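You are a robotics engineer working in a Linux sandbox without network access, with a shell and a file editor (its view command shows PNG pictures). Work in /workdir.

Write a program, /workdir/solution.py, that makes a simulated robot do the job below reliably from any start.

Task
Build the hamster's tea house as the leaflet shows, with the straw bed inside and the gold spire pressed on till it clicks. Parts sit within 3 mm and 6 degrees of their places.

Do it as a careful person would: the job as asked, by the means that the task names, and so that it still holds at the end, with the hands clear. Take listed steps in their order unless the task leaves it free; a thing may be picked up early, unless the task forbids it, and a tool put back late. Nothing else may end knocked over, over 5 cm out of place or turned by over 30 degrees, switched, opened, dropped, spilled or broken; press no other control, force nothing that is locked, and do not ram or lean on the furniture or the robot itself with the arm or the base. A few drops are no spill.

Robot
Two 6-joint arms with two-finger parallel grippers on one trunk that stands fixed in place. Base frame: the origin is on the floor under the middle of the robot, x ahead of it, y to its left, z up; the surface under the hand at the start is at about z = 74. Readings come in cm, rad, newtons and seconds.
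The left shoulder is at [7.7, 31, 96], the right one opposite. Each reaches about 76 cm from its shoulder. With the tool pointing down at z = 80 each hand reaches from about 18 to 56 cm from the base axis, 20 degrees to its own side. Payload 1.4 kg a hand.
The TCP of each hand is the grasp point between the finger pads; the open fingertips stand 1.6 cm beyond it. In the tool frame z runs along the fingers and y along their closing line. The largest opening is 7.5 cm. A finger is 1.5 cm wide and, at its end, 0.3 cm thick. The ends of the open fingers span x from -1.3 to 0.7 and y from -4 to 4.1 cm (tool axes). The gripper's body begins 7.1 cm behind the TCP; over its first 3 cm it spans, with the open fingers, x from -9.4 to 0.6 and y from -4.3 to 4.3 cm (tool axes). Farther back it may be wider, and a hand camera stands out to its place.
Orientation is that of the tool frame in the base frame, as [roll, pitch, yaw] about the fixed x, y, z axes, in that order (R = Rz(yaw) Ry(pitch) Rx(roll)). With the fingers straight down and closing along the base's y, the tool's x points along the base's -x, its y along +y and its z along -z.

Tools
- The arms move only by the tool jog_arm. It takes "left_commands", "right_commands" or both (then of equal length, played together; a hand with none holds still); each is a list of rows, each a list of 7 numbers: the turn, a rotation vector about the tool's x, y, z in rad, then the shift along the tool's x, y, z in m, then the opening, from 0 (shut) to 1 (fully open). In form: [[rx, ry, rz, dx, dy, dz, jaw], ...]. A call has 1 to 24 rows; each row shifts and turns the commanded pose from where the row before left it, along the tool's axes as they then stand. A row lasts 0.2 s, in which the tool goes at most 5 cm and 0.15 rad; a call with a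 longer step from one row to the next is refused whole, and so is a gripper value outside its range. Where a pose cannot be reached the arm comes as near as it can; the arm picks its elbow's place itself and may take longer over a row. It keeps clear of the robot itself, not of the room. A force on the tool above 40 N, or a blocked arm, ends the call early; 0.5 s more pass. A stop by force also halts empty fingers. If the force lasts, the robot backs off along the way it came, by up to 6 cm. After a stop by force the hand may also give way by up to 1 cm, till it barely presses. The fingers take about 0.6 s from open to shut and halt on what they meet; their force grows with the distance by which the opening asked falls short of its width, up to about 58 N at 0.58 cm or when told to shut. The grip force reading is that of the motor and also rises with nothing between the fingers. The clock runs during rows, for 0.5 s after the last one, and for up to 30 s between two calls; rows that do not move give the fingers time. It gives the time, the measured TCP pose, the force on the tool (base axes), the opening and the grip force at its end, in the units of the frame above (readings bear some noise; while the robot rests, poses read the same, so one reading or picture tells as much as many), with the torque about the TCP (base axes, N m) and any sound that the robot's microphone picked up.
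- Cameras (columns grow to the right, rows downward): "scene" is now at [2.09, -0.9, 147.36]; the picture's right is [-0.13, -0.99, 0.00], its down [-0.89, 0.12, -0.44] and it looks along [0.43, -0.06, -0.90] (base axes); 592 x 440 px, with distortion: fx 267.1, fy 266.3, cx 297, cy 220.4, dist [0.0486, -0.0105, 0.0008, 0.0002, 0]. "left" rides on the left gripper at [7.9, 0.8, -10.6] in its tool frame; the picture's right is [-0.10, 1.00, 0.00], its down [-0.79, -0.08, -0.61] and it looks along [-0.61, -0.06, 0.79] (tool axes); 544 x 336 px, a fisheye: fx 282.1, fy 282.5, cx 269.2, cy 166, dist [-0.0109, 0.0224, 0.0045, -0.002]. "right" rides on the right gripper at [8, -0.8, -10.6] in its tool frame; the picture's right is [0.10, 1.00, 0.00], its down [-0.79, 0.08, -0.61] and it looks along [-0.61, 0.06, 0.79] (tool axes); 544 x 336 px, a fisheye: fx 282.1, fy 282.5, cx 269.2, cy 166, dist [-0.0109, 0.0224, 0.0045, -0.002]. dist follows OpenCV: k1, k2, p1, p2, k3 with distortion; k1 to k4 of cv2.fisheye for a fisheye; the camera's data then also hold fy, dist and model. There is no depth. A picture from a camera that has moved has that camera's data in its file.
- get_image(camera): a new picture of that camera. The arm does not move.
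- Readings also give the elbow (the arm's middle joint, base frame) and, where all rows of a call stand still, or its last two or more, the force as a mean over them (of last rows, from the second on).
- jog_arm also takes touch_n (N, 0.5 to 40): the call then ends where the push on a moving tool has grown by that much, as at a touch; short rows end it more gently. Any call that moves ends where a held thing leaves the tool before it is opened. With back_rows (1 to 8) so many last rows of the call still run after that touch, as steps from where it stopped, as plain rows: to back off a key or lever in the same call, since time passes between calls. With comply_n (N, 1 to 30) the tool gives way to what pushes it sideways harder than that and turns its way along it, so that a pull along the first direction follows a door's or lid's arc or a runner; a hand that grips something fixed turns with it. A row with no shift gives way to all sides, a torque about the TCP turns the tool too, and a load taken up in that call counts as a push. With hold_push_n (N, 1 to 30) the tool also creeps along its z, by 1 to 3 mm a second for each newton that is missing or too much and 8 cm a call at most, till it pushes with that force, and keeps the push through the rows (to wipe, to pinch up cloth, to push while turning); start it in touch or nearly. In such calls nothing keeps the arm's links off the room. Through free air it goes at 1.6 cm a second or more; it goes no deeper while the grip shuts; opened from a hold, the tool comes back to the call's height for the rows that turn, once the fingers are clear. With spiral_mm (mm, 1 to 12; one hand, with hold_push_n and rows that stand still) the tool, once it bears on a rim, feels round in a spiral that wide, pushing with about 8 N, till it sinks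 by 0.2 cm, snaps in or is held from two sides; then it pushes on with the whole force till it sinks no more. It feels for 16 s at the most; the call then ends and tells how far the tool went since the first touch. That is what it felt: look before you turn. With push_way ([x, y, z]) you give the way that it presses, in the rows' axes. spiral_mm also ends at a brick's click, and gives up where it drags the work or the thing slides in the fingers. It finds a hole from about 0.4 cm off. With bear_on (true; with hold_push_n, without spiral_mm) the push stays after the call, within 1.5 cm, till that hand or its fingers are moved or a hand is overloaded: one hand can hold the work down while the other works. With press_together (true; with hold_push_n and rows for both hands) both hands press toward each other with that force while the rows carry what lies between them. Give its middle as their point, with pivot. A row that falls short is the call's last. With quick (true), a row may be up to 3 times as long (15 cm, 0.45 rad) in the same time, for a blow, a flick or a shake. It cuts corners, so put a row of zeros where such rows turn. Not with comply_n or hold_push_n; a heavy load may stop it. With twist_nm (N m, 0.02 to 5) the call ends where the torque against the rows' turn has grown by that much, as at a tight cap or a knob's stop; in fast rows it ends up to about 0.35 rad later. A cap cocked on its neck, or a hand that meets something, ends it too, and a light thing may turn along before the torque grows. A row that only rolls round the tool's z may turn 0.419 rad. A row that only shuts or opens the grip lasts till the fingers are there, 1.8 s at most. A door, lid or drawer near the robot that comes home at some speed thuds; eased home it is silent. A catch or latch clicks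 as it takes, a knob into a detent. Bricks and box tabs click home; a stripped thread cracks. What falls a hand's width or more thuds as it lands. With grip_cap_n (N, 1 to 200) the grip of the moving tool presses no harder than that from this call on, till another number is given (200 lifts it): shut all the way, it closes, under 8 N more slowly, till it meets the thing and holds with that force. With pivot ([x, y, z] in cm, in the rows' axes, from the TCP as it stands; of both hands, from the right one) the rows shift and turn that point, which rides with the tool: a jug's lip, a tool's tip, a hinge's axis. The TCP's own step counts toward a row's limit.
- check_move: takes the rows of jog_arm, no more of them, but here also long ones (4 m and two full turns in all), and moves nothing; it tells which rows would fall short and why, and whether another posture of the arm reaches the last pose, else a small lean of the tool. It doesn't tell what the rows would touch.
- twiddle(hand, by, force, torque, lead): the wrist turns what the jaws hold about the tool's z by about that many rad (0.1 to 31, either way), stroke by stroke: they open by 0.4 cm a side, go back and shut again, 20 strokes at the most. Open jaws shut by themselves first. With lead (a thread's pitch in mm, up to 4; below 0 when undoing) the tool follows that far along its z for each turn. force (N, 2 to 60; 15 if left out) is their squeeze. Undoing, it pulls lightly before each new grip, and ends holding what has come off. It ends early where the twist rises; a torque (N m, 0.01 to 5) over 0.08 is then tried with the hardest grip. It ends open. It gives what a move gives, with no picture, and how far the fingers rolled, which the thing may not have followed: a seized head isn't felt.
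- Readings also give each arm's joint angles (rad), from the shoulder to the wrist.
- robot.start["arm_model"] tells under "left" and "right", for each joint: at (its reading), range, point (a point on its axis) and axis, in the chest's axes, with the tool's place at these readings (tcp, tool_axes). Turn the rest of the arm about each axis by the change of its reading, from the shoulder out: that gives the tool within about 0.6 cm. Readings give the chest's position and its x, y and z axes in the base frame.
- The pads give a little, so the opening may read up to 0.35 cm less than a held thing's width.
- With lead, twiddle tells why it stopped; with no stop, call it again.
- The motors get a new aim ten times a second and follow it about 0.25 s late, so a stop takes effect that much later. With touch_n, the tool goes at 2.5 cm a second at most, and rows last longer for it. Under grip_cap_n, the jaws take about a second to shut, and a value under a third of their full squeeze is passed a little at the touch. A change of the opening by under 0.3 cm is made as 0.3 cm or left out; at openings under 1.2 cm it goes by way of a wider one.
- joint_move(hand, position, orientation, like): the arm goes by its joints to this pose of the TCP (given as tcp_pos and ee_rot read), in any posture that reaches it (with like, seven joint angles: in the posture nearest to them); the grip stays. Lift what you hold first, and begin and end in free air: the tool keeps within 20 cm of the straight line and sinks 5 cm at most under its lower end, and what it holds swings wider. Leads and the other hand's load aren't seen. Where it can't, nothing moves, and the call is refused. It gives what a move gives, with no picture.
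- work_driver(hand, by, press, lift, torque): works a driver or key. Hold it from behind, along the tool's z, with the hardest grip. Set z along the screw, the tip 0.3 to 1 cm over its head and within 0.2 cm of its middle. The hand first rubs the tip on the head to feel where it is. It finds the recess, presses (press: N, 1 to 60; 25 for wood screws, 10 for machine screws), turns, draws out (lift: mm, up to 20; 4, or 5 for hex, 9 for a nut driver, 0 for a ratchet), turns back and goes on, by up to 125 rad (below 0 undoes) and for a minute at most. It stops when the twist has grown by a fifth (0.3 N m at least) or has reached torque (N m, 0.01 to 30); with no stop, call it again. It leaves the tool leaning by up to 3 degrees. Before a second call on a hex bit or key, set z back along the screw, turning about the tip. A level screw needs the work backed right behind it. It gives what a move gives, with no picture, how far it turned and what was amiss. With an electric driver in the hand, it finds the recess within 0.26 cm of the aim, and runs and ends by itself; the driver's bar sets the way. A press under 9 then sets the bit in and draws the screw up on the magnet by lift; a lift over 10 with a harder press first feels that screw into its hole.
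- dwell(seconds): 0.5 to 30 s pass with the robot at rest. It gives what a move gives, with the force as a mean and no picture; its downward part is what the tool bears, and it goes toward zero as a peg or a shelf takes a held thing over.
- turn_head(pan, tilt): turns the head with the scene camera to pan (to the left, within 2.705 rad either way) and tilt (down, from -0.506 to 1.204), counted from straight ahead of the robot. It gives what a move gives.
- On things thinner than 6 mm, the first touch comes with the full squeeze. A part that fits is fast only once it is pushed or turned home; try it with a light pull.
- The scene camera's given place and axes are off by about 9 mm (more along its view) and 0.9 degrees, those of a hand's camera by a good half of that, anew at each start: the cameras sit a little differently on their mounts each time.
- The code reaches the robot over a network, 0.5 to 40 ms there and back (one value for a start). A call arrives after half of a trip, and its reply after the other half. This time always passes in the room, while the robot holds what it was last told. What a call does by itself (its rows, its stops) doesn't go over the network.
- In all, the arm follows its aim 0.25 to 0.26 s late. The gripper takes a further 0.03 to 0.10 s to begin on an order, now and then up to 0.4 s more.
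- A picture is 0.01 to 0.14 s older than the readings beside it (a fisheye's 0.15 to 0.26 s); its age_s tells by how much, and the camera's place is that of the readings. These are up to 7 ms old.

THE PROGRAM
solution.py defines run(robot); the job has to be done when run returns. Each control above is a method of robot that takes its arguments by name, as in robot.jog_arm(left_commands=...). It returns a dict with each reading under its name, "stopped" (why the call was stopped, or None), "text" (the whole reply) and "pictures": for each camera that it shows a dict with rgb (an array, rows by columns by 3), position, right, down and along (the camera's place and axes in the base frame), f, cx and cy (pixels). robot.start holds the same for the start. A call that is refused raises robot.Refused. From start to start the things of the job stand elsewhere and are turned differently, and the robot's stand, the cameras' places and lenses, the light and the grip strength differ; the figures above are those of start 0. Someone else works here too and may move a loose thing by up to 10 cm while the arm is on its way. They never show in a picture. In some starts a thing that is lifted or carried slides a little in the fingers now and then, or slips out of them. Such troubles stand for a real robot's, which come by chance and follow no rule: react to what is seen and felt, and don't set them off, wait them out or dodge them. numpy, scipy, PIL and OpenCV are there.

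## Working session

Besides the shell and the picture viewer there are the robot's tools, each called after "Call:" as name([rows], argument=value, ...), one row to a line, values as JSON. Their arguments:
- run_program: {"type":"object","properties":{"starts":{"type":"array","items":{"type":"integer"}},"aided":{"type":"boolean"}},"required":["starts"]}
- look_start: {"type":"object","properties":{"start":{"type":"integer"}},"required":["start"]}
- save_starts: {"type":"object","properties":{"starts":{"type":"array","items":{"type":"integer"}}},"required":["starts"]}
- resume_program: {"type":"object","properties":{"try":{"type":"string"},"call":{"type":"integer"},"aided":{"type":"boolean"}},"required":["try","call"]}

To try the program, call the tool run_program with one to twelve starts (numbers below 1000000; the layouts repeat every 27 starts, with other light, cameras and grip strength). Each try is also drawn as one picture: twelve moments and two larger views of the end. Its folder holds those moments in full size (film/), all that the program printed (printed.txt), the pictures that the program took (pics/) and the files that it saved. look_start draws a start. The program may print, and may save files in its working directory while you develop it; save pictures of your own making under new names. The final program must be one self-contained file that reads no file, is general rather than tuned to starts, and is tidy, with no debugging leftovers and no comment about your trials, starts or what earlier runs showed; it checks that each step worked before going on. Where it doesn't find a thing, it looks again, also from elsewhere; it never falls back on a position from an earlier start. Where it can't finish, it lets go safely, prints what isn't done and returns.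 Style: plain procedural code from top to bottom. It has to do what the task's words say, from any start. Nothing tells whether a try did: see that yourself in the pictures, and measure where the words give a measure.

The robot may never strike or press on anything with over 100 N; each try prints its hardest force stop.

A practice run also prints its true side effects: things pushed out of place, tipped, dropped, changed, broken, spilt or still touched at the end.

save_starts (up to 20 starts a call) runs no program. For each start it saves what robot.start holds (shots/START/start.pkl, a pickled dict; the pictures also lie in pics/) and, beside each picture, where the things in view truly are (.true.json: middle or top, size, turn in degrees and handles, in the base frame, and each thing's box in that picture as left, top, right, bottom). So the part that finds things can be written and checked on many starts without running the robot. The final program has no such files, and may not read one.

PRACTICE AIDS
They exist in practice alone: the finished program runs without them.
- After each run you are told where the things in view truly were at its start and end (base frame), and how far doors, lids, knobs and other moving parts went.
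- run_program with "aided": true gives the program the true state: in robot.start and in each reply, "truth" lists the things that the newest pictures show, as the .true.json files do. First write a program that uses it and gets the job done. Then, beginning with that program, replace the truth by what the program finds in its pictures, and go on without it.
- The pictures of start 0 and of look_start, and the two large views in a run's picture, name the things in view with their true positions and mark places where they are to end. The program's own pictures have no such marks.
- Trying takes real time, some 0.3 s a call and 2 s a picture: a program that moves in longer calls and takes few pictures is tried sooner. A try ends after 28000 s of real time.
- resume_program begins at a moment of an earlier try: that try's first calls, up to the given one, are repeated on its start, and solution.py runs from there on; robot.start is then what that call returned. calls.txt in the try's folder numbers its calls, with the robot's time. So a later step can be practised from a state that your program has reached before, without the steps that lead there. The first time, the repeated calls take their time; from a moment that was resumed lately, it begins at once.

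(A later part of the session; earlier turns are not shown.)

```bash
cd /workdir; ls; wc -l src/*; cat build.py; cat lim.py
```

```text
T.pkl
V.pkl
an10.py
an11.py
an12.py
an13.py
an14.py
an4.py
an5.py
an6.py
an7.py
an8.py
an9.py
b1.py
b2.py
b3.py
b4.py
b5.py
b6.py
b7.py
bl.py
bl2.py
bl3.py
bl4.py
build.py
c1.py
e1.py
e2.py
e3.py
e4.py
e5.py
e6.py
e7.py
e8.py
e9.py
ed.py
exlib.py
f1.py
f2.py
f3.py
fake.py
head.py
kin.py
kin2.py
lab.py
last.py
lay.py
lg.sh
lim.py
log.pkl
log.txt
lw.py
m1.py
m2.py
mj.py
mkck.py
mod.py
mont.py
mot.py
off.py
ov.py
par.py
pf.py
pf2.py
pf3.py
pf4.py
pics
plot.py
pr.py
q1.py
q2.py
q3.py
reach.py
rect.py
runs
s1.py
s2.py
s3.py
s4.py
s5.py
s6.py
shots
show.py
sm.sh
solution.py
sp.py
src
src_018
src_024
src_028
src_029
src_030
src_old1
start0
t1.py
t10.py
t11.py
t12.py
t13.py
t14.py
t15.py
t16.py
t17.py
t18.py
t19.py
t2.py
t20.py
t3.py
t4.py
t5.py
t6.py
t7.py
t8.py
t9.py
tl.py
top.py
tri.py
v
vis.py
w1.py
w2.py
w3.py
x1.py
x2.py
x3.py
x4.py
x5.py
x6.py
zm.py
zp.py
    70 src/dev.py
   100 src/p1_geo.py
   335 src/p2_vis.py
   161 src/p3_kit.py
   242 src/p4_arm.py
   408 src/p5_plan.py
   283 src/p6_see.py
   175 src/p7_pick.py
   238 src/p8_place.py
   203 src/p9_job.py
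  2215 total
"""build.py [final] | [resume RUN CALL] [extra files]: makes solution.py from src/"""
import glob,sys,re,base64
def source(final=False,extra=()):
    out=[]
    for f in sorted(glob.glob('/workdir/src/p*.py')):
        s=open(f).read()
        if final: s=''.join(l for l in s.splitlines(True) if not l.rstrip().endswith('#D'))
        out.append(s.rstrip('\n')+'\n\n\n')
        if not final and 'p1_' in f: out.append(open('/workdir/src/dev.py').read()+'\n\n')
    for f in extra: out.append(open(f).read()+'\n\n')
    return ''.join(out).rstrip('\n')+'\n'
if __name__=='__main__':
    a=sys.argv[1:]
    if a[:1]==['final']: s=source(True)
    elif a[:1]==['resume']:
        ck=glob.glob('runs/%s*/ck_%04d.pkl'%(a[1],int(a[2])))[0]
        s=source(False,a[3:])+"\nDEV['resume'] = %r; DEV['n'] = %d\n"%(base64.b64encode(open(ck,'rb').read()),int(a[2]))
    else: s=source(False,a)
    open('solution.py','w').write(s); compile(s,'solution.py','exec'); print(len(s.splitlines()),'lines')
DEV['limit'] = 12000
```

```bash
cd /workdir; cat src/p5_plan.py
```

```text
# ---------------------------------------------------------------- keeping clear

def balls(arm, q):
    """Middles and radii of balls that cover the arm and its camera; the last four cover the hand."""
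    shoulder, elbow, pitch_joint, yaw_joint, t, wrist, R = links(q + bending(q, arm['fault']))
    middles = [*np.linspace(shoulder, elbow, 4), *np.linspace(elbow, pitch_joint, 5)[1:], yaw_joint,
               yaw_joint + 6.5 * wrist[:, 0], t + R @ (arm['eye']['t'] + [0.7, 0, -0.9]), t + R @ [3.5, 0, -12.3],
               *(t + np.array([[-4.4, 0, -12], [-4, 0, -6.5], [-1.5, 0, -3], [0, 0, 0]]) @ R.T)]
    radii = [4.5] * 8 + [4, 4, 2, 1.5, 4, 7, 5, 4]
    return np.array(middles) + arm['foot'] + arm['fault'][6:9], np.array(radii)


def hand_points(arm, q, opening):
    """Balls on the hand (of no size) and round the arm: middles, radii and the berth that each should be given."""
    finger = FINGER_SKIN + opening / 2 * Y
    points = np.vstack([finger, finger * [1, -1, 1], PALM_SKIN])
    R, t = tool_pose(arm, q)
    middles, radii = (values[4:-4] for values in balls(arm, q))
    return (np.vstack([points @ R.T + t, middles]), np.r_[np.zeros(len(points)), radii],
            np.r_[np.clip(0.22 - 0.07 * points[:, 2], 0, 0.7), np.full(len(radii), 0.7)])


def clearance(points, radii, things):
    """How far each ball stays from the things, up to 3 cm."""
    gaps = np.full(len(points), 3.0)
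    for thing in things:
        (R, t), model = world(thing), thing['model']
        local = R.T @ points.T - (t @ R)[:, None]
        near = np.maximum(model['lo'].min(0)[:, None] - local, local - model['hi'].max(0)[:, None]).max(0) < radii + gaps
        if near.any():
            gaps[near] = np.minimum(gaps[near], outside(model, local.T[near]) - radii[near])
    return gaps


def arms_apart(arm, q, other_q=None):
    (a, ra), (b, rb) = balls(arm, q), balls(other(arm), other(arm)['q'] if other_q is None else other_q)
    return (cdist(a, b) - ra[:, None] - rb).min()


def obstacles(*but):
    return [thing for thing in S['things'] + S['room'] if not any(thing is b for b in but)]


def trunk(arm, q):
    """The robot's own body where the arm believes it to be, at these joint readings."""
    R, t = forward(q)
    return node(*chain(tool_pose(arm, q), undo((R, t + arm['foot']))), TRUNK)


def room_at(arm, q, opening, things):
    """The clearance of the hand, and of what it holds, from these things."""
    points, radii, berth = hand_points(arm, q, opening)
    radii = radii + berth
    if arm['held'] is not None:
        R, t = chain(tool_pose(arm, q), (arm['held']['R'], arm['held']['t']))
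        load = arm['held']['kind']['skin'] @ R.T + t
        points, radii = np.vstack([points, load]), np.r_[radii, np.zeros(len(load))]
    return min(clearance(points, radii, things).min(), 2 + clearance(points, radii, [trunk(arm, q)]).min() * 2)


def paced(path, speed):
    """Spreads rows over a path of joint readings, `speed` cm to a row and slower at both ends."""
    path = np.array(path)
    poses = [forward(q) for q in path]
    lengths = [max(np.linalg.norm(b[1] - a[1]), 30 * np.linalg.norm(rotv(b[0] @ a[0].T)), 1e-6) for a, b in zip(poses, poses[1:])]
    along = np.r_[0, np.cumsum(lengths)]
    marks = [along[-1]]
    while marks[-1] > 0:
        marks.append(marks[-1] - min(speed, 0.5 * len(marks), 0.7 + 0.6 * marks[-1]))
    return [np.array([np.interp(mark, along, column) for column in path.T]) for mark in marks[-2::-1]]


def straight(arm, start, end):
    """Joint readings along the straight line between two poses of the tool."""
    turn = rotv(end[0] @ start[0].T)
    count = int(np.linalg.norm(end[1] - start[1])) + 2
    return [joints_for(arm, (rotm(turn * k) @ start[0], start[1] + (end[1] - start[1]) * k))[0] for k in np.linspace(0, 1, count)]


def glide(arm, goal, speed):
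    if joints_for(arm, goal)[1] < 0:
        raise Trouble('the %s arm is too short' % arm['name'])
    if not follow(arm, paced(straight(arm, world(arm['tool']), goal), speed)):
        raise Trouble('the arm was stopped')


def raised(arm, pose, height):
    """Joint readings from a pose up to a height. Where the arm is too short for that, the tool leans outward."""
    path, lean = [], 0.0
    out = unit((pose[1] - arm['foot'] - arm['fault'][6:9]) * [1, 1, 0])
    for z in np.linspace(pose[1][2], max(height, pose[1][2]), int(max(height - pose[1][2], 0) / 1.5) + 2):
        while True:
            q, spare = joints_for(arm, (rotm(np.cross(out, Z) * lean) @ pose[0], np.r_[pose[1][:2], z]))
            if spare > 0.6 or lean > 0.7 or not path:
                break
            lean += 0.04
        path.append(np.clip(q, Q_LOW + 0.03, Q_HIGH - 0.03))
    return path


def rise(arm, height, speed):
    pose = world(arm['tool'])
    if not follow(arm, paced(raised(arm, pose, pose[1][2] + height), speed)):
        raise Trouble('the arm was stopped')


def route(arm, goal):
    """A path to the goal: up, across at the least height that clears everything well, and down. None if there is none."""
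    start, things = world(arm['tool']), obstacles(arm['held'])
    near = np.linalg.norm(goal[1][:2] - start[1][:2]) < 4 and degrees_between(goal[0][:, 0], start[0][:, 0]) < 20
    things += [] if near else [node(model=LOW_AIR)]
    best, lowest = (-9, None), min(start[1][2], goal[1][2])
    for height in np.arange(lowest, 38, 2.0):
        up, down = raised(arm, start, height), raised(arm, goal, height)[::-1]
        across = list(np.linspace(up[-1], down[0], int(np.abs(down[0] - up[-1]).max() / 0.05) + 2))
        room = 2.0
        for q in across[::-1]:
            room = min(room, room_at(arm, q, max(arm['gap'], 7.5 * arm['jaw']), things))
            if room <= best[0]:
                break
        if room > best[0]:
            best = room, up + across + down
        if room >= 2:
            break
    return best[1] if best[0] > 0.7 else None


LOW_AIR = shape([(box(-22, 22, -55, 50, -2, 3.5), ANY)])  # loose parts may lie anywhere in here


def parked(arm):
    return DOWN, arm['foot'] + arm['fault'][6:9] + [20, 15 * arm['side'], 3]


def crosses(arm, path):
    """Whether a path comes too near to the other arm."""
    return min(arms_apart(arm, q) for q in path) < min(4, arms_apart(arm, arm['q']) - 0.5)


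def travel(arm, goal):
    """Takes the tool to a pose in free air; the other arm makes way if it has to."""
    for _ in range(3):
        path = route(arm, goal)
        if path is None:
            park(arm)
            path = route(arm, goal)
        if path is not None and other(arm)['held'] is None and crosses(arm, path):
            park(other(arm))
        if path is None:
            raise Trouble('there is no free way for the %s hand' % arm['name'])
        if follow(arm, paced(path, 3.5)):
            return anchor(arm)
    arm['barred'].append(goal[1])
    raise Trouble('the %s arm was stopped on its way' % arm['name'])


def park(arm):
    if np.linalg.norm(arm['tool']['t'] - parked(arm)[1]) > 3:
        path = route(arm, parked(arm))
        if path is None or not follow(arm, paced(path, 3.5)):
            raise Trouble('the %s arm cannot withdraw' % arm['name'])


# ---------------------------------------------------------------- choosing grips and viewpoints

HOVER = 2.0  # how high a part is held over the mouth of its seat while the cameras look
FOLDED = 2.28  # with the elbow bent farther than this, the hand may meet its own arm


def strain(arm, poses, height):
    """How awkward it is for the arm to work at these poses of the tool and at a height over them."""
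    q, spare = joints_for(arm, poses)
    spare = np.minimum(spare, joints_for(arm, lifted(poses, height))[1] + 0.35)
    lean = np.degrees(np.arccos(np.clip(-poses[0][..., 2, 2], -1, 1)))
    cost = (np.maximum(lean - 15, 0) / 25) ** 2 + np.maximum(3 - spare, 0) ** 2 / 3 + np.maximum(poses[0][..., 2, 0], -0.2)
    cost += q ** 2 @ [0, 0, 0, 0, 0.1, 0.05] + 20 * np.maximum(q[..., 2] - FOLDED, 0)
    return np.where((spare > 0.9) & (lean < 78), cost, np.inf)


def finger_room(arm, pose, part, width, around):
    """How cramped it is for the hand to come straight down on a part and shut, and the opening that is best for that."""
    path = [joints_for(arm, lifted(pose, height))[0] for height in (0, 1.5, 3, 5)]
    best = np.inf, None
    for slack in (2.2, 1.2, 0.8) + (0.45,) * (part['model'] is SPIRE['model']):
        room, opening = 2.5, min(width + slack, 7.5)
        for q, gap in [(path[0], width + 0.4)] + [(q, opening) for q in path]:
            points, radii, berth = hand_points(arm, q, gap)
            room = min(room, (clearance(points, radii, around) / berth).min(), 3 * room_at(arm, q, gap, []) - 5)
            if room < 0.45 or clearance(points, radii, [part]).min() < 0.1:
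                if gap < opening:
                    return best
                break
        else:
            best = min(best, (0.7 * (2.2 - slack) + 2.5 - room + 6 * max(1 - room, 0), opening))
            if room > 2:
                break
    return best


def scraping(arm, sort, poses, body):
    """A quick test of many holds: no end of cost where the camera or the palm would meet the mat, the table or the robot."""
    corners = np.array([arm['eye']['t'] + [0.7, 0, -0.9], (-9.3, -2.6, -4.5), (-9.3, 2.6, -4.5)]) - (FINGER_END - sort['bites'][-1]) * Z
    points, radii = poses[1][:, None] + corners @ poses[0].transpose(0, 2, 1), np.array([2.3, 0.23, 0.23])
    floor = TABLE_TOP * ((np.abs(points[..., :2]) - MAT).max(2) > radii)
    free = (points[..., 2] - floor > radii).all(1) & (outside(TRUNK, (points[:, 0] - body['t']) @ body['R']) > 2)
    return np.where(free, 0, np.inf)


def grip_options(part, seats):
    """Each way (cost, arm, number of the hold, seat) to hold the part such that an arm reaches it and one of the seats."""
    sort, options = part['kind'], []
    turns, points, _, dislikes = sort['holds']
    poses = chain(world(part), (turns, points))
    for arm in part.get('arms', free_arms()):
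        body = trunk(arm, arm['q'])
        first = strain(arm, poses, 4) + scraping(arm, sort, poses, body) + dislikes
        for failed, R in part['failures']:
            first += 2 * (failed is arm) * ((poses[0] * R).sum((1, 2)) > 2.8)
        numbers = np.flatnonzero(first < np.inf)
        for seat in seats if len(numbers) else ():
            poses_there = chain(seat, (turns[numbers], points[numbers]))
            costs = first[numbers] + strain(arm, poses_there, seat[2] + HOVER) + scraping(arm, sort, poses_there, body) + 0.8 * seat[3]
            if sort is SPIRE and seat[2]:
                costs[poses_there[0][:, 2, 2] > -0.76] = np.inf  # too oblique for pressing
            options += [(costs[k], arm, numbers[k], seat) for k in np.flatnonzero(costs < np.inf)]
    return sorted(options, key=lambda option: option[0])


def least_cost(part, seats):
    return min((option[0] for option in grip_options(part, seats)), default=np.inf)


def plan_grip(part, seats, worst, known):
    """The best grip with room for the fingers at both ends: `hold` is the tool's pose in the part's frame.
    The room that has been worked out for holds of the part as it lies is kept in `known`."""
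    sort, best, around = part['kind'], None, obstacles(part, part.get('for'))
    for cost, arm, number, seat in grip_options(part, seats)[:1500]:
        if cost >= worst:
            break
        R, point, width, _ = (column[number] for column in sort['holds'])
        for bite in sort['bites']:
            hold, key = (R, point - (FINGER_END - bite) * R[:, 2]), (arm['name'], number, bite)
            if key not in known:
                known[key] = finger_room(arm, chain(world(part), hold), part, width, around)
            total = cost + known[key][0] + 1.5 * (1 - bite / sort['bites'][0])
            if total < worst:
                total += 0.6 * finger_room(arm, chain(seat, hold), node(*seat[:2], sort['model']), width, around)[0]
            if total < worst:
                worst = total
                best = dict(arm=arm, hold=hold, point=point, width=width, opening=known[key][1], seat=seat, cost=total)
    return best


def seats_at(sort, pose, depth, drop=0.0):
    """A seat is a pose to let the part go in, how deep it has gone in by then, and how far it has yet to slide down.
    These are all that look alike."""
    return [(pose[0] @ rz(2 * np.pi * k / sort['turns']), pose[1] + drop * Z, depth - drop, drop) for k in range(sort['turns'])]


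def any_grip(part, worst=np.inf):
    """The best grip on a part as it lies, wherever it is to go."""
    return plan_grip(part, seats_at(part['kind'], world(part), 0)[:1], worst, {})


def pointing_down(closing):
    return np.array([np.cross(closing, -Z), closing, -Z]).T


def bearings(part):
    """How the fingertips can bear on a part to draw it clear: their place, their opening, the tool's turns and the way to go.
    They go astride a spire that lies too near an edge, and behind a bed that leans over the mat's."""
    R, t = world(part)
    found = []
    if part['kind'] is SPIRE and R[2, 2] < 0.5:
        body, across = SPIRE['skin'] @ R.T + t, unit(np.cross(R[:, 2], Z))
        ways = [way for way in (across, -across) if t[2] < 0 or (np.abs(t + 4 * way)[:2] < MAT).all()] or [across]
        way = max(ways, key=lambda way: clearance(body + way + 2 * Z, 2 + 0 * body[:, 0], obstacles(part)).sum())
        turns = [rotm(lean * across) @ pointing_down(side * across) for side in SIGNS for lean in (0, -0.2, 0.2)]
        for opening in (1.1, 0.7):
            height = body[:, 2].min() + 0.65 + np.sqrt(0.75 ** 2 - (opening / 2) ** 2)
            found.append((np.r_[(t + 0.65 * R[:, 2])[:2], height], opening, turns, way))
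    if part['kind'] is BED and R[2, 2] < 0.98:
        uphill = unit(R[:, 2] * [-1, -1, 0])
        turns = [ry(lean) @ pointing_down(rz(k * np.pi / 12)[0]) for k in range(24) for lean in np.arange(0, 0.6, 0.05)]
        for side in [2.2 * s * R[:, 0] for s in SIGNS] + [2.8 * s * R[:, 1] for s in SIGNS]:
            inward = unit(side * [-1, -1, 0])
            for run_up in (1.7, 2.0) if inward @ uphill > 0.45 else ():
                tips = t + 0.3 * R[:, 2] + side - run_up * inward + 0.6 * unit(uphill - (inward @ uphill) * inward)
                found.append((tips, 0.4, turns, inward * (run_up - 0.8 + 1.4 / (inward @ uphill)) + (0.3 - tips[2]) * Z))
    return found


def drawn(pose, way):
    """The tool's pose when its fingertips have gone this way, by a swing under the palm."""
    R = rotm(np.cross(way, Z) / 10) @ pose[0]
    return R, pose[1] + way + FINGER_END * (pose[0] - R)[:, 2]


def plan_draw(part):
    """The easiest of the bearings that leaves the hand room all the way, or None."""
    def fits(arm, path, things):
        least = 0.5 if part['kind'] is BED else 2 if opening > 1 else 0.1
        return all((clearance(points, radii, things) / berth).min() > least and room_at(arm, q, opening, []) > 2
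                   for q in path for points, radii, berth in [hand_points(arm, q, opening)])

    for tips, opening, turns, way in bearings(part):
        options = [(strain(arm, (R, tips), 4) + 100 * (1 + R[2, 2]), arm, (R, tips - FINGER_END * R[:, 2]))
                   for arm in free_arms() for R in turns]
        for cost, arm, pose in sorted((option for option in options if option[0] < np.inf), key=lambda option: option[0]):
            if (fits(arm, straight(arm, pose, lifted(pose, 4)), obstacles() if part['kind'] is BED else obstacles(part))
                    and fits(arm, straight(arm, pose, drawn(pose, way)), obstacles(part))):
                return dict(arm=arm, hold=chain(undo(world(part)), pose), opening=opening, way=way, cost=cost, seat=world(part))
    return None


def on_mat(sort, R, spot):
    """The pose of a part that is turned so and touches the mat, with its middle over a spot."""
    t = spot - R @ sort['middle']
    return R, t - (sort['model']['points'] @ R[2] + t[2]).min() * Z


def remoteness(spot):
    """How far a spot lies from the handiest places on the mat, in front and to both sides of the house."""
    return abs(abs(spot[1]) - 14) + 0.5 * abs(spot[0] + 6)


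def stations(part):
    """Where a part can be set down to be gripped anew: the pose that it then has, and the seats that lead to it."""
    sort, found = part['kind'], []
    others = [thing for thing in S['things'] if thing is not part and thing['parent'] is None]
    for R, t in sort['holders']:
        if clearance(sort['skin'] + t, 0 * sort['skin'][:, 0], others[2:]).min() > 0.3:
            found.append(((R, t), seats_at(sort, (R, t), 1.0)))
    if found and world(part)[0][2, 2] > 0.9:
        return found
    under, disc = ground(np.zeros(3), 42, others), lathe(*[(r, 0) for r in np.linspace(0.3, sort['radius'] + 0.7, 8)], n=32)
    spots = [np.array([x, y, 0.0]) for x in np.arange(-12, 13, 4) for y in np.arange(-36, 37, 4)]
    spots = [spot for spot in spots if np.abs(under(np.clip(spot + disc, -42, 42))).max() < 0.1]
    for number, spot in enumerate(sorted(spots, key=remoteness)):
        for face, turns in sort['rests'][:2]:
            for yaw in np.arange(0, 2 * np.pi / turns - 0.01, np.pi / 4) if face is UPRIGHT or number < 8 or number % 4 == 0 else ():
                pose = on_mat(sort, rz(yaw) @ face, spot)
                seats = seats_at(sort, pose, 0)
                for tilt in (-sort['rocks'], sort['rocks']) if face is UPRIGHT and sort['rocks'] else ():
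                    seats += [(*on_mat(sort, seat[0] @ ry(tilt), spot), 0, 0) for seat in seats[:sort['turns']]]
                found.append((pose, seats))
    return found


def plan_move(part, seats, stops, places):
    """The first grip of the easiest way to one of the seats, with so many stops at most to grip the part anew.
    The stations are kept in `places`, each with the least that it can cost to go on from there with no stop."""
    known = {}
    best = plan_grip(part, seats, np.inf, known) if stops == 0 else plan_move(part, seats, stops - 1, places)
    if stops == 0 or (not any_grip(part) if best is None else best['cost'] < 6 or stops > 1):
        return best
    for pose, leading in [] if places else stations(part):
        there = dict(part, R=pose[0], t=pose[1], failures=[], **{'for': part})
        if np.abs(difference(pose, world(part))).max() > 0.3:
            places.append((there, leading, least_cost(there, seats)))
    ways = [(least_cost(part, leading) + (stops > 1 or onward) + 0.1 * remoteness(there['t']), there, leading)
            for there, leading, onward in places if (onward == np.inf) == (stops > 1)]
    for least, there, leading in sorted(ways, key=lambda way: way[0])[:40]:
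        worst = np.inf if best is None else best['cost'] - 3
        first = plan_grip(part, leading, worst, known) if least < worst else None
        second = first and plan_move(there, seats, stops - 1, places)
        if second and first['cost'] + second['cost'] + 0.1 * remoteness(there['t']) < worst:
            best = dict(first, cost=first['cost'] + second['cost'] + 0.1 * remoteness(there['t']) + 3)
            if stops > 1:
                break
    return best


def looking_at(arm, point, distance, heading, slope):
    """The tool's pose in which its camera sees a point, just clear of the fingertips, from this direction."""
    sight = unit(arm['eye']['R'] @ [0, -0.27, 1])
    R = rz(heading) @ ry(slope - np.arctan2(sight[2], -sight[0])) @ DOWN
    return R, point - R @ (arm['eye']['t'] + distance * sight)


def viewpoint(arm, points, things, distances, slopes, across=None, other_q=None):
    """A pose from which the hand's camera sees the points well, if need be from across another line of sight."""
    middle, here, options = points.mean(0), world(arm['tool']), []
    for heading in np.radians(np.arange(-135, 136, 15)):
        for slope in np.radians(slopes):
            for distance in distances:
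                pose = looking_at(arm, middle, distance, heading, slope)
                q, spare = joints_for(arm, pose)
                if spare > 1.5 and q[2] < FOLDED and (other_q is None or min(arms_apart(arm, q, o) for o in other_q) > 6):
                    cost = 0.02 * distance + 0.05 * q[5] ** 2 + 0.003 * np.linalg.norm(pose[1] - here[1])
                    cost += 0.3 * abs(slope - np.radians(slopes[0]))
                    cost += sum(np.linalg.norm(pose[1] - barred) < 8 for barred in arm['barred'])
                    cost += 0 if across is None else np.cos(heading - np.arctan2(across[1], across[0])) ** 2
                    options.append((cost, pose, q))
    best, least = None, np.inf
    for cost, pose, q in sorted(options, key=lambda option: option[0]):
        if cost >= least:
            break
        eye = pose[1] + pose[0] @ arm['eye']['t']
        distance = np.linalg.norm(points - eye, axis=1)
        cost += 1.5 * np.mean(cast(things, eye, (points - eye) / distance[:, None])[0] < distance - 0.5)
        if cost < least and room_at(arm, q, 7.5, obstacles() + [node(model=LOW_AIR)]) > 2.2:
            path = [] if other_q is None else route(arm, pose)
            if other_q is None or path is not None and not crosses(arm, path):
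                best, least = pose, cost
    return best
```

```bash
cd /workdir; cat src/p8_place.py src/p9_job.py
```

```text
# ---------------------------------------------------------------- putting in place

SHOULDER = np.eye(6)[1]
STIFFNESS = np.array([80, 80, 80, 10, 10, 10]) * 100.0  # N cm per rad


def over(arm, seat, height=0.0):
    """The tool's pose that has the held part at this height over the seat."""
    return chain(lifted(seat, height), undo((arm['held']['R'], arm['held']['t'])))


def lead_point(arm):
    """The point of the held part that meets the seat first, in the tool's frame."""
    return arm['held']['R'] @ arm['held']['kind']['entry'] + arm['held']['t']


def height_over(arm, seat):
    return -difference(over(arm, seat), world(arm['tool']), lead_point(arm))[2]


def seat_for(arm, seats):
    """The seat that is easiest to reach with the part as it is held, or None."""
    part = arm['held']
    costs = [strain(arm, over(arm, seat), seat[2] + HOVER) + 0.8 * seat[3] for seat in seats]
    for k in np.argsort(costs)[:40]:
        there = node(*seats[k][:2], part['model'])
        if costs[k] < np.inf and finger_room(arm, over(arm, seats[k]), there, arm['width'], obstacles(part))[0] < np.inf:
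            return seats[k]
    return None


def watch(arm, seat):
    """Brings the other hand to where its camera sees the held part go into the seat, across the holder's own view."""
    part, watcher = arm['held'], other(arm)
    sort = part['kind']
    if watcher['held'] is not None:
        return [arm]
    poses = [over(arm, seat, height) for height in (0, seat[2] + HOVER)]
    entry = seat[1] + sort['entry'] + seat[2] * Z
    points = entry + np.array([[x, y, z] for x in SIGNS for y in SIGNS for z in (0.3, 1.5)]) * [sort['span'], sort['span'], 1]
    pose = viewpoint(watcher, points, obstacles(part) + arm['fingers'] + arm['body'], (24, 28, 33, 39, 46, 53),
                     (35, 25, 45, 55, 15, 5), entry - world(arm['eye'])[1], [joints_for(arm, pose)[0] for pose in poses])
    log('watch', pose and show(pose))  #D
    if pose is None:
        return [arm]
    travel(watcher, pose)
    if watcher['gap'] < 6:
        set_jaws(watcher, 7.5)
    return [arm, watcher]


def look_at_load(arms, scale):
    """Finds how the part sits between the pads, where it may have slid or swivelled."""
    part = arms[0]['held']
    spread = leeway((0.2, 0.04, 0.2), (0.8, 2 if part['kind'] is SPIRE else 4, 3 if part['kind'] is TOP_ROOF else 0.8))
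    return look(arms, part, scale * spread, Z, 4 + 8 * scale)[0]


def on_arc(arm, seat, height):
    """The tool's pose at a height over a seat's mouth, on the arc by which the shoulder alone lowers the part into it."""
    q = joints_for(arm, over(arm, seat, seat[2] - 0.05))[0]
    rate = difference(tool_pose(arm, q + 1e-3 * SHOULDER), tool_pose(arm, q), lead_point(arm))[2] * 1e3
    return tool_pose(arm, q + (height + 0.05) / rate * SHOULDER)


def line_up(arms, seat, height, coarse):
    """Brings the held part to a height over its seat's mouth, as the cameras see it."""
    arm = arms[0]
    slack = np.array([0.09 if coarse else 0.06, 0.2, 1.0, np.clip(4 / arm['held']['kind']['span'], 0.6, 2)])
    for turn in range(6):
        goal, point = over(arm, seat, seat[2] + height) if coarse else on_arc(arm, seat, height), lead_point(arm)
        log('line up', coarse, turn, difference(goal, world(arm['tool']), point) * [1, 1, 1, 57, 57, 57])  #D
        if turn and not joint_step(arm, goal, point, 1.5 * slack).any():
            return
        if joints_for(arm, over(arm, seat, seat[2] + height))[1] < 0.2:
            raise Trouble('the seat is out of reach with this grip')
        if turn == 0 and height_over(arm, seat) > seat[2] + height + 1:
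            glide(arm, lifted(goal, 0.3), 0.8)
        trim(arm, goal, point, slack * [1, 1, 1.3, 1] if turn else slack * [1.6, 1, 0.7, 1])
        look_at_load(arms, 0.4)
    if np.linalg.norm(difference(goal, world(arm['tool']), lead_point(arm))[:2]) > 0.4:
        raise Trouble('the %s cannot be lined up' % arm['held']['kind']['name'])


def lower(arm, seat):
    """Lets the held part down, by small taps till it has entered the seat or they fail, and then with a light push.
    Gives the height at which it has come to rest."""
    point, stick = lead_point(arm), arm['stick'].copy()
    stalled, least = 0, np.inf
    while stalled < 9:
        height = height_over(arm, seat)
        stalled, least = stalled + 1 if height > least - 0.03 else 0, min(least, height)
        log('  lower', height, difference(over(arm, seat), world(arm['tool']), point) * [1, 1, 1, 57, 57, 57], 'F', S['reply'][arm['name'] + '_contact_force'])  #D
        if height < 0.03:
            break
        if height > seat[2] - 0.25:
            step = joint_step(arm, on_arc(arm, seat, height - seat[2] - 0.14), point, (0.09, 0.05, 2, 2))
            if stalled < 4:
                tap(arm, step)
            else:
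                nudge(arm, step + 0.004 * SHOULDER, 2.0)
        else:
            goal = over(arm, seat, max(height - (0.35 if height > seat[2] - 0.8 or height < 1 else 0.8), -0.15))
            nudge(arm, joint_step(arm, goal, point, (0.15, 0.1, 1.5, 1.5)), 2.0)
    arm['stick'] = stick
    return height


def clicked():
    return 'snap' in S['heard'] or 'click' in S['heard']


def unhand(arm):
    """Opens the fingers where they are."""
    part, arm['held'] = arm['held'], None
    rest(arm)
    if part is not None:
        attach(part, None)
    set_jaws(arm, max(arm['gap'], arm['width']) + 1.2)


def grip_firmly(arm):
    """Takes the hardest grip on a part that stands in its seat, and a higher one if the fingers would bear on its base."""
    part = arm['held']
    R, t = world(part)
    lowest = ((hand_points(arm, arm['q'], arm['gap'])[0] - t) @ R[:, 2]).min()
    log('lowest', lowest)  #D
    if lowest < 0.2:
        unhand(arm)
        trim(arm, lifted(world(arm['tool']), 0.55 - lowest), FINGER_END * Z, (0.08, 0.1, 2, 2))
        attach(part, arm['tool'])
        arm['held'] = part
    set_jaws(arm, 0, grip_cap_n=200)
    log('gap', arm['gap'], 'force', S['reply'][arm['name'] + '_grip_force'])  #D


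def press(arm, seat):
    """Pushes the held part straight down, harder and harder, till it clicks or the fingers slide down it."""
    part = arm['held']
    stood = world(part)
    grip_firmly(arm)
    for force in range(4, 36, 2):
        give = -force * joint_slopes(arm, lead_point(arm))[2] / STIFFNESS
        if (clicked() or height_over(arm, seat) < -0.5 - 0.012 * force
                or not command(arm, [arm['q'] + give + np.clip(give, -FRICTION, FRICTION)] * 2)):
            break
        log('  press', force, height_over(arm, seat), difference(over(arm, seat), world(arm['tool']), lead_point(arm)) * [1, 1, 1, 57, 57, 57], 'F', S['reply'][arm['name'] + '_contact_force'], clicked())  #D
    rest(arm)
    if height_over(arm, seat) < 0:
        part['R'], part['t'] = chain(undo(world(arm['tool'])), (stood[0], np.r_[stood[1][:2], seat[1][2]]))


def insert(arms, seat):
    """Lines the held part up and lowers it. Where it catches on the rim, it is lifted and tried a little to the side."""
    arm, S['heard'], mouth = arms[0], '', seat[2]
    pins = arm['held']['kind']['pins'] * (mouth > 1)
    for aside in [np.zeros(3)] * 2 + list(lathe((0.08, 0), n=6)[[0, 3, 1, 4, 2, 5]]):
        aimed = (seat[0], seat[1] + aside, mouth, seat[3])
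        if pins:
            line_up(arms, aimed, pins + 0.4, True)
        line_up(arms, aimed, 0.45, False)
        lower(arm, aimed)
        look_at_load(arms, 0.4)
        height = height_over(arm, seat)
        log('lowered', height, difference(seat, world(arm['held'])) * [1, 1, 1, 57, 57, 57])  #D
        for _ in range(2 if arm['held']['kind'] is SPIRE and height < seat[2] - 0.12 else 0):
            if not clicked():
                press(arm, seat)
        if clicked() if arm['held']['kind'] is SPIRE else height < np.interp(seat[2], (0.3, 1, 7), (0.18, 0.35, 0.7)):
            return
        mouth = np.clip(height, seat[2], seat[2] + 0.3)
        rise(arm, max(mouth + pins + 1 - height, 0.5), 0.5)
        anchor(arm)
        look_at_load(arms, 1)
    raise Trouble('the %s does not go in' % arm['held']['kind']['name'])


def let_go(arm):
    unhand(arm)
    rise(arm, 4, 0.8)


def set_down(arm, seat):
    """Puts the held part on the mat."""
    part = arm['held']
    look_at_load([arm], 1)
    glide(arm, over(arm, seat, 0.8), 0.8)
    trim(arm, over(arm, seat, 0.5), lead_point(arm), (0.3, 0.2, 1.5, 3))
    lower(arm, seat)
    let_go(arm)
    if part['R'][2, 2] > 0.9:
        part['R'], part['t'] = on_mat(part['kind'], rotm(np.cross(part['R'][:, 2], Z)) @ part['R'], middle_of(part) * [1, 1, 0])
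    if not recheck(arm, part, True):
        raise Trouble('the %s has rolled away' % part['kind']['name'])


def sits(arms, part, seat):
    """Whether the cameras see a part in its place, and not stuck on its way down."""
    home = part['R'], part['t'] = lifted(seat, -seat[3])
    views, share = look(arms, part, leeway(0.1, 1.2), home[1])
    for height in np.arange(seat[3], 0.3, -0.4):
        best, part['R'], part['t'] = dict(part), *lifted(home, height)
        stuck = fit_widening(part, views, [part], leeway(0.12, 1.2), part['t'], 6, 3, (1,))
        log('  stuck at', height, stuck, part['t'][2] - home[1][2])  #D
        if stuck > share + 0.1:
            share = stuck
        else:
            part.update(best)
    miss = difference(home, world(part))
    log('placed', share, miss * [1, 1, 1, 57, 57, 57])  #D
    part['fixed'] = share > 0.2
    return share > 0.2 and np.linalg.norm(miss[:3]) < 0.28 and np.degrees(np.linalg.norm(miss[3:])) < 4


def place(arm, seat, base):
    """Takes the held part to a seat, which is on the board or on a base, and sees that it stays there."""
    part = arm['held']
    travel(arm, over(arm, seat, seat[2] + HOVER))
    if not seat[2]:
        return set_down(arm, seat)
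    arms = watch(arm, seat)
    views = look_at_load(arms, 1)
    if base is not None:
        on_base = chain(undo(world(base)), seat)
        fit_widening(base, views, [base], leeway((0.1, 0.1, 0.05), (0.5, 0.5, 1)), base['t'], 6, 3, (1,))
        seat = (*chain(world(base), on_base), *seat[2:])
    try:
        insert(arms, seat)
    except Trouble:
        if holding(arm):  # otherwise the part may yet have dropped into its seat
            raise
    let_go(arm)
    if not sits(arms, part, seat):
        rise(arm, 3, 1.5)
        if not sits(arms, part, seat):
            raise Trouble('the %s has not stayed in its place' % part['kind']['name'])
    if part['kind'] is SPIRE and not clicked():
        raise Trouble('the spire has not clicked')
# ---------------------------------------------------------------- the job

def new_part(sort, at=None):
    """A part in its holder, or one that has yet to be found."""
    part = node(t=(0, 0, -50) if at is None else at, model=sort['model'])
    part.update(kind=sort, fixed=at is not None, lost=at is None, built=False, failures=[])
    S['things'].append(part)
    return part


def set_board(board):
    """Takes the board's pose in the robot's frame into each arm's faults."""
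    R, t = undo(board)
    for arm in S['arms']:
        arm['fault'][0], arm['fault'][6:9] = rotv(R)[2], R @ arm['foot'] + t - arm['foot']
    take_readings(S['reply'])


def set_up(robot):
    S.update(robot=robot, reply=robot.start, heard='', gain={}, scene=node(), room=[node(model=TABLE), node(model=ROOM_WALL)],
             arms=[new_arm(robot.start, 'left', 1), new_arm(robot.start, 'right', -1)],
             things=[dict(node(model=model), fixed=True) for model in (board_model(), floor_model())])
    S['parts'] = dict(
        bed=[new_part(BED)], posts=[new_part(POST, at) for at in POST_HOLDERS],
        paper=[new_part(LONG_WALL, PAPER_HOLDER)], doorway=[new_part(LONG_WALL, DOOR_HOLDER)],
        windows=[new_part(SHORT_WALL, at) for at in WINDOW_HOLDERS], railings=[new_part(RAIL, at) for at in RAIL_HOLDERS],
        wide_roof=[new_part(WIDE_ROOF)], storey=[new_part(STOREY)], top_roof=[new_part(TOP_ROOF)], spire=[new_part(SPIRE)])
    set_board((np.eye(3), np.array([45, 0, MAT_HEIGHT])))


def survey():
    """Finds the board, tells the hands where they are, and notes where the loose parts lie."""
    first = [make_view(S['robot'].start['pictures'][arm['name']], arm['name'], arm['eye']) for arm in S['arms']]
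    for arm in S['arms']:
        anchor(arm)
        set_jaws(arm, 7.5)
        if not follow(arm, paced(straight(arm, world(arm['tool']), parked(arm)), 3.5)):
            raise Trouble('the %s arm was stopped' % arm['name'])
    for pan, tilt in ((0, 1.05), (0.3, 0.9), (-0.3, 0.9), (0, 0.7)):
        S['robot'].turn_head(pan=pan, tilt=tilt)
        S['robot'].dwell(seconds=0.5)
        board = find_board(S['robot'].get_image(camera='scene')['pictures']['scene'])
        if board is not None:
            break
    else:
        raise Trouble('the mat with the kit is not to be seen')
    set_board(board)
    view = scene_view()
    S['room'].append(find_leaflet(view))
    for name in ('wide_roof', 'top_roof', 'storey', 'bed', 'spire'):
        spot(view, S['parts'][name][0])
    snap([view], outline(view, sights(), S['things'], 3), 'scene')  #D
    for arm, start_view in zip(S['arms'], first):
        for y in (4, 14, -4):
            travel(arm, viewpoint(arm, np.array([[0, y * arm['side'], DECK]]), [], (32, 35), (70, 60, 50)))
            rest(arm, 3)
            if calibrate(arm, [start_view, take_view(arm['name'], arm['eye'])]) > 0.6 and look([arm])[0][0]['share'] > 0.3:
                break
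        else:
            raise Trouble('the %s hand does not recognise the board' % arm['name'])
        park(arm)


def steps():
    """The leaflet's steps: a part, what it goes on (the board if nothing is named), its turn and place on that, and how deep."""
    parts = S['parts']
    todo = [(parts['bed'][0], None, 0, (MIDDLE, 0, DECK), 0.3)]
    todo += [(post, None, 0, at, 1.0) for post, at in zip(parts['posts'], POST_HOLES)]
    todo += [(wall, None, np.pi / 2, (MIDDLE, y, DECK), 7.2) for wall, y in zip(parts['windows'], (-SIDE, SIDE))]
    todo += [(parts['doorway'][0], None, 0, (FRONT, 0, DECK), 7.2), (parts['paper'][0], None, 0, (BACK, 0, DECK), 7.2)]
    todo += [(rail, None, 0, (VERANDA, y, 0.2), 1.0) for rail, y in zip(parts['railings'], (5, -5))]
    return todo + [(parts['wide_roof'][0], None, 0, (MIDDLE, 0, DECK + 6.55), 1.0),
                   (parts['storey'][0], parts['wide_roof'][0], 0, (0, 0, 1.2), 1.7),
                   (parts['top_roof'][0], parts['storey'][0], 0, (0, 0, 2.8), 0.8),
                   (parts['spire'][0], parts['top_roof'][0], 0, (0, 0, 4.2), 0.9)]


def resting_places(part):
    return [seat for _, seats in stations(part)[:100] for seat in seats]


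def recover():
    """After a step has gone wrong: draws the hands up, and gives up a part that is no longer between the fingers."""
    for arm in S['arms']:
        part = arm['held']
        if part is not None and holding(arm):
            rise(arm, 2, 0.8)
        elif part is not None or arm['jaw'] == 0:
            let_go(arm)
            if part is not None and np.linalg.norm((part['t'] - part['from'][1])[:2]) < 1:
                part['R'], part['t'], part['fixed'] = part['from']
            elif part is not None:
                (part['R'], part['t']), part['lost'] = on_mat(part['kind'], part['R'], part['t'] * [1, 1, 0]), True


def bring(part, seats, base=None):
    """Brings a part to one of the seats, by way of others where it has to be gripped anew."""
    setbacks, upset = 0, False
    for _ in range(14):
        try:
            if upset:
                recover()
                upset = False
            arm = next((arm for arm in S['arms'] if arm['held'] is part), None)
            if arm is None:
                arm = pick(part, seats)
            else:
                look_at_load([arm], 1)
                seat = None if setbacks in (3, 6) else seat_for(arm, seats)
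                arm['bound'] = seat or seat_for(arm, resting_places(part)) or arm['bound']
            arrived = any(np.array_equal(arm['bound'][1], seat[1]) for seat in seats)
            place(arm, arm['bound'], base if arrived else None)
            part['failures'], aside = [], other(arm)['held']
            if aside is not None:
                bring(aside, aside['holder'])
            if arrived:
                return
        except Trouble as trouble:
            log('TROUBLE', trouble)  #D
            setbacks, upset = setbacks + 1, True
            if setbacks > 7:
                raise
    raise Trouble('the %s cannot be brought to its place' % part['kind']['name'])


def lay_down(arm):
    """Lets go of a part safely: in a holder or on a free spot if one can be reached, else on what lies under it."""
    part = arm['held']
    seat = seat_for(arm, resting_places(part))
    try:
        if seat is not None:
            place(arm, seat, None)
    except Trouble:
        recover()
    if arm['held'] is not None:
        R, t = world(part)
        points = part['kind']['skin'] @ R.T + t
        air = (points[:, 2] - ground(t, 2 * part['kind']['radius'], obstacles(part))(points)).min()
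        glide(arm, lifted(world(arm['tool']), 0.2 - air), 0.8)
        let_go(arm)


def empty_hands():
    for arm in S['arms']:
        if arm['held'] is not None:
            lay_down(arm)


def clear_the_way(part, later):
    """Moves a loose part to a free place now, if the house, the mat or the later parts will be in the way of gripping it."""
    try:
        if part['lost'] or part['kind'] is SPIRE:
            locate(part)
        things, S['things'] = S['things'], S['things'][:2] + [node(model=HOUSE)] + later
        hemmed_in = any_grip(part, 16) is None
        S['things'] = things
        log('hemmed in', part['kind']['name'], hemmed_in)  #D
        if hemmed_in and resting_places(part):
            bring(part, resting_places(part))
    except Trouble as trouble:
        print('Left for later:', trouble)
        recover()
        empty_hands()


def install(part, base, yaw, at, depth):
    """A wall is let go before it is quite down. It slides the rest of the way, and only if it runs in both grooves."""
    pose = chain(world(base or node()), (rz(yaw), np.array(at, float)))
    drops = (2, 3, 4.5) if depth > 5 else (0,)
    bring(part, [seat for drop in drops for seat in seats_at(part['kind'], pose, depth, drop)], base)
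    part['built'] = True


def withdraw():
    """Leaves both hands empty and clear of the work."""
    for action in (recover, empty_hands, lambda: park(S['arms'][0]), lambda: park(S['arms'][1])):
        try:
            action()
        except (Trouble, S['robot'].Refused) as trouble:
            print('While withdrawing:', trouble)


def run(robot):
    robot = Recorder(robot)  #D
    cv2.setNumThreads(1)
    set_up(robot)
    try:
        survey()
        checkpoint('surveyed')  #D
        late = [step[0] for step in steps()[-3:]]
        for k in (2, 1, 0):
            clear_the_way(late[k], late[k + 1:])
        for step in steps():
            S['next'] = sum(step[0]['built'] for step in steps()); checkpoint('step %d %s' % (S['next'], step[0]['kind']['name']))  #D
            install(*step)
        print('The tea house is built.')
    except (Trouble, robot.Refused) as trouble:
        log(traceback.format_exc())  #D
        print('Stopped: %s. Not in place: %s.' % (trouble, ', '.join(step[0]['kind']['name'] for step in steps() if not step[0]['built'])))
    withdraw()
    view = scene_view(); snap([view], outline(view, sights(), S['things'], 3), 'end'); checkpoint('end')  #D
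```

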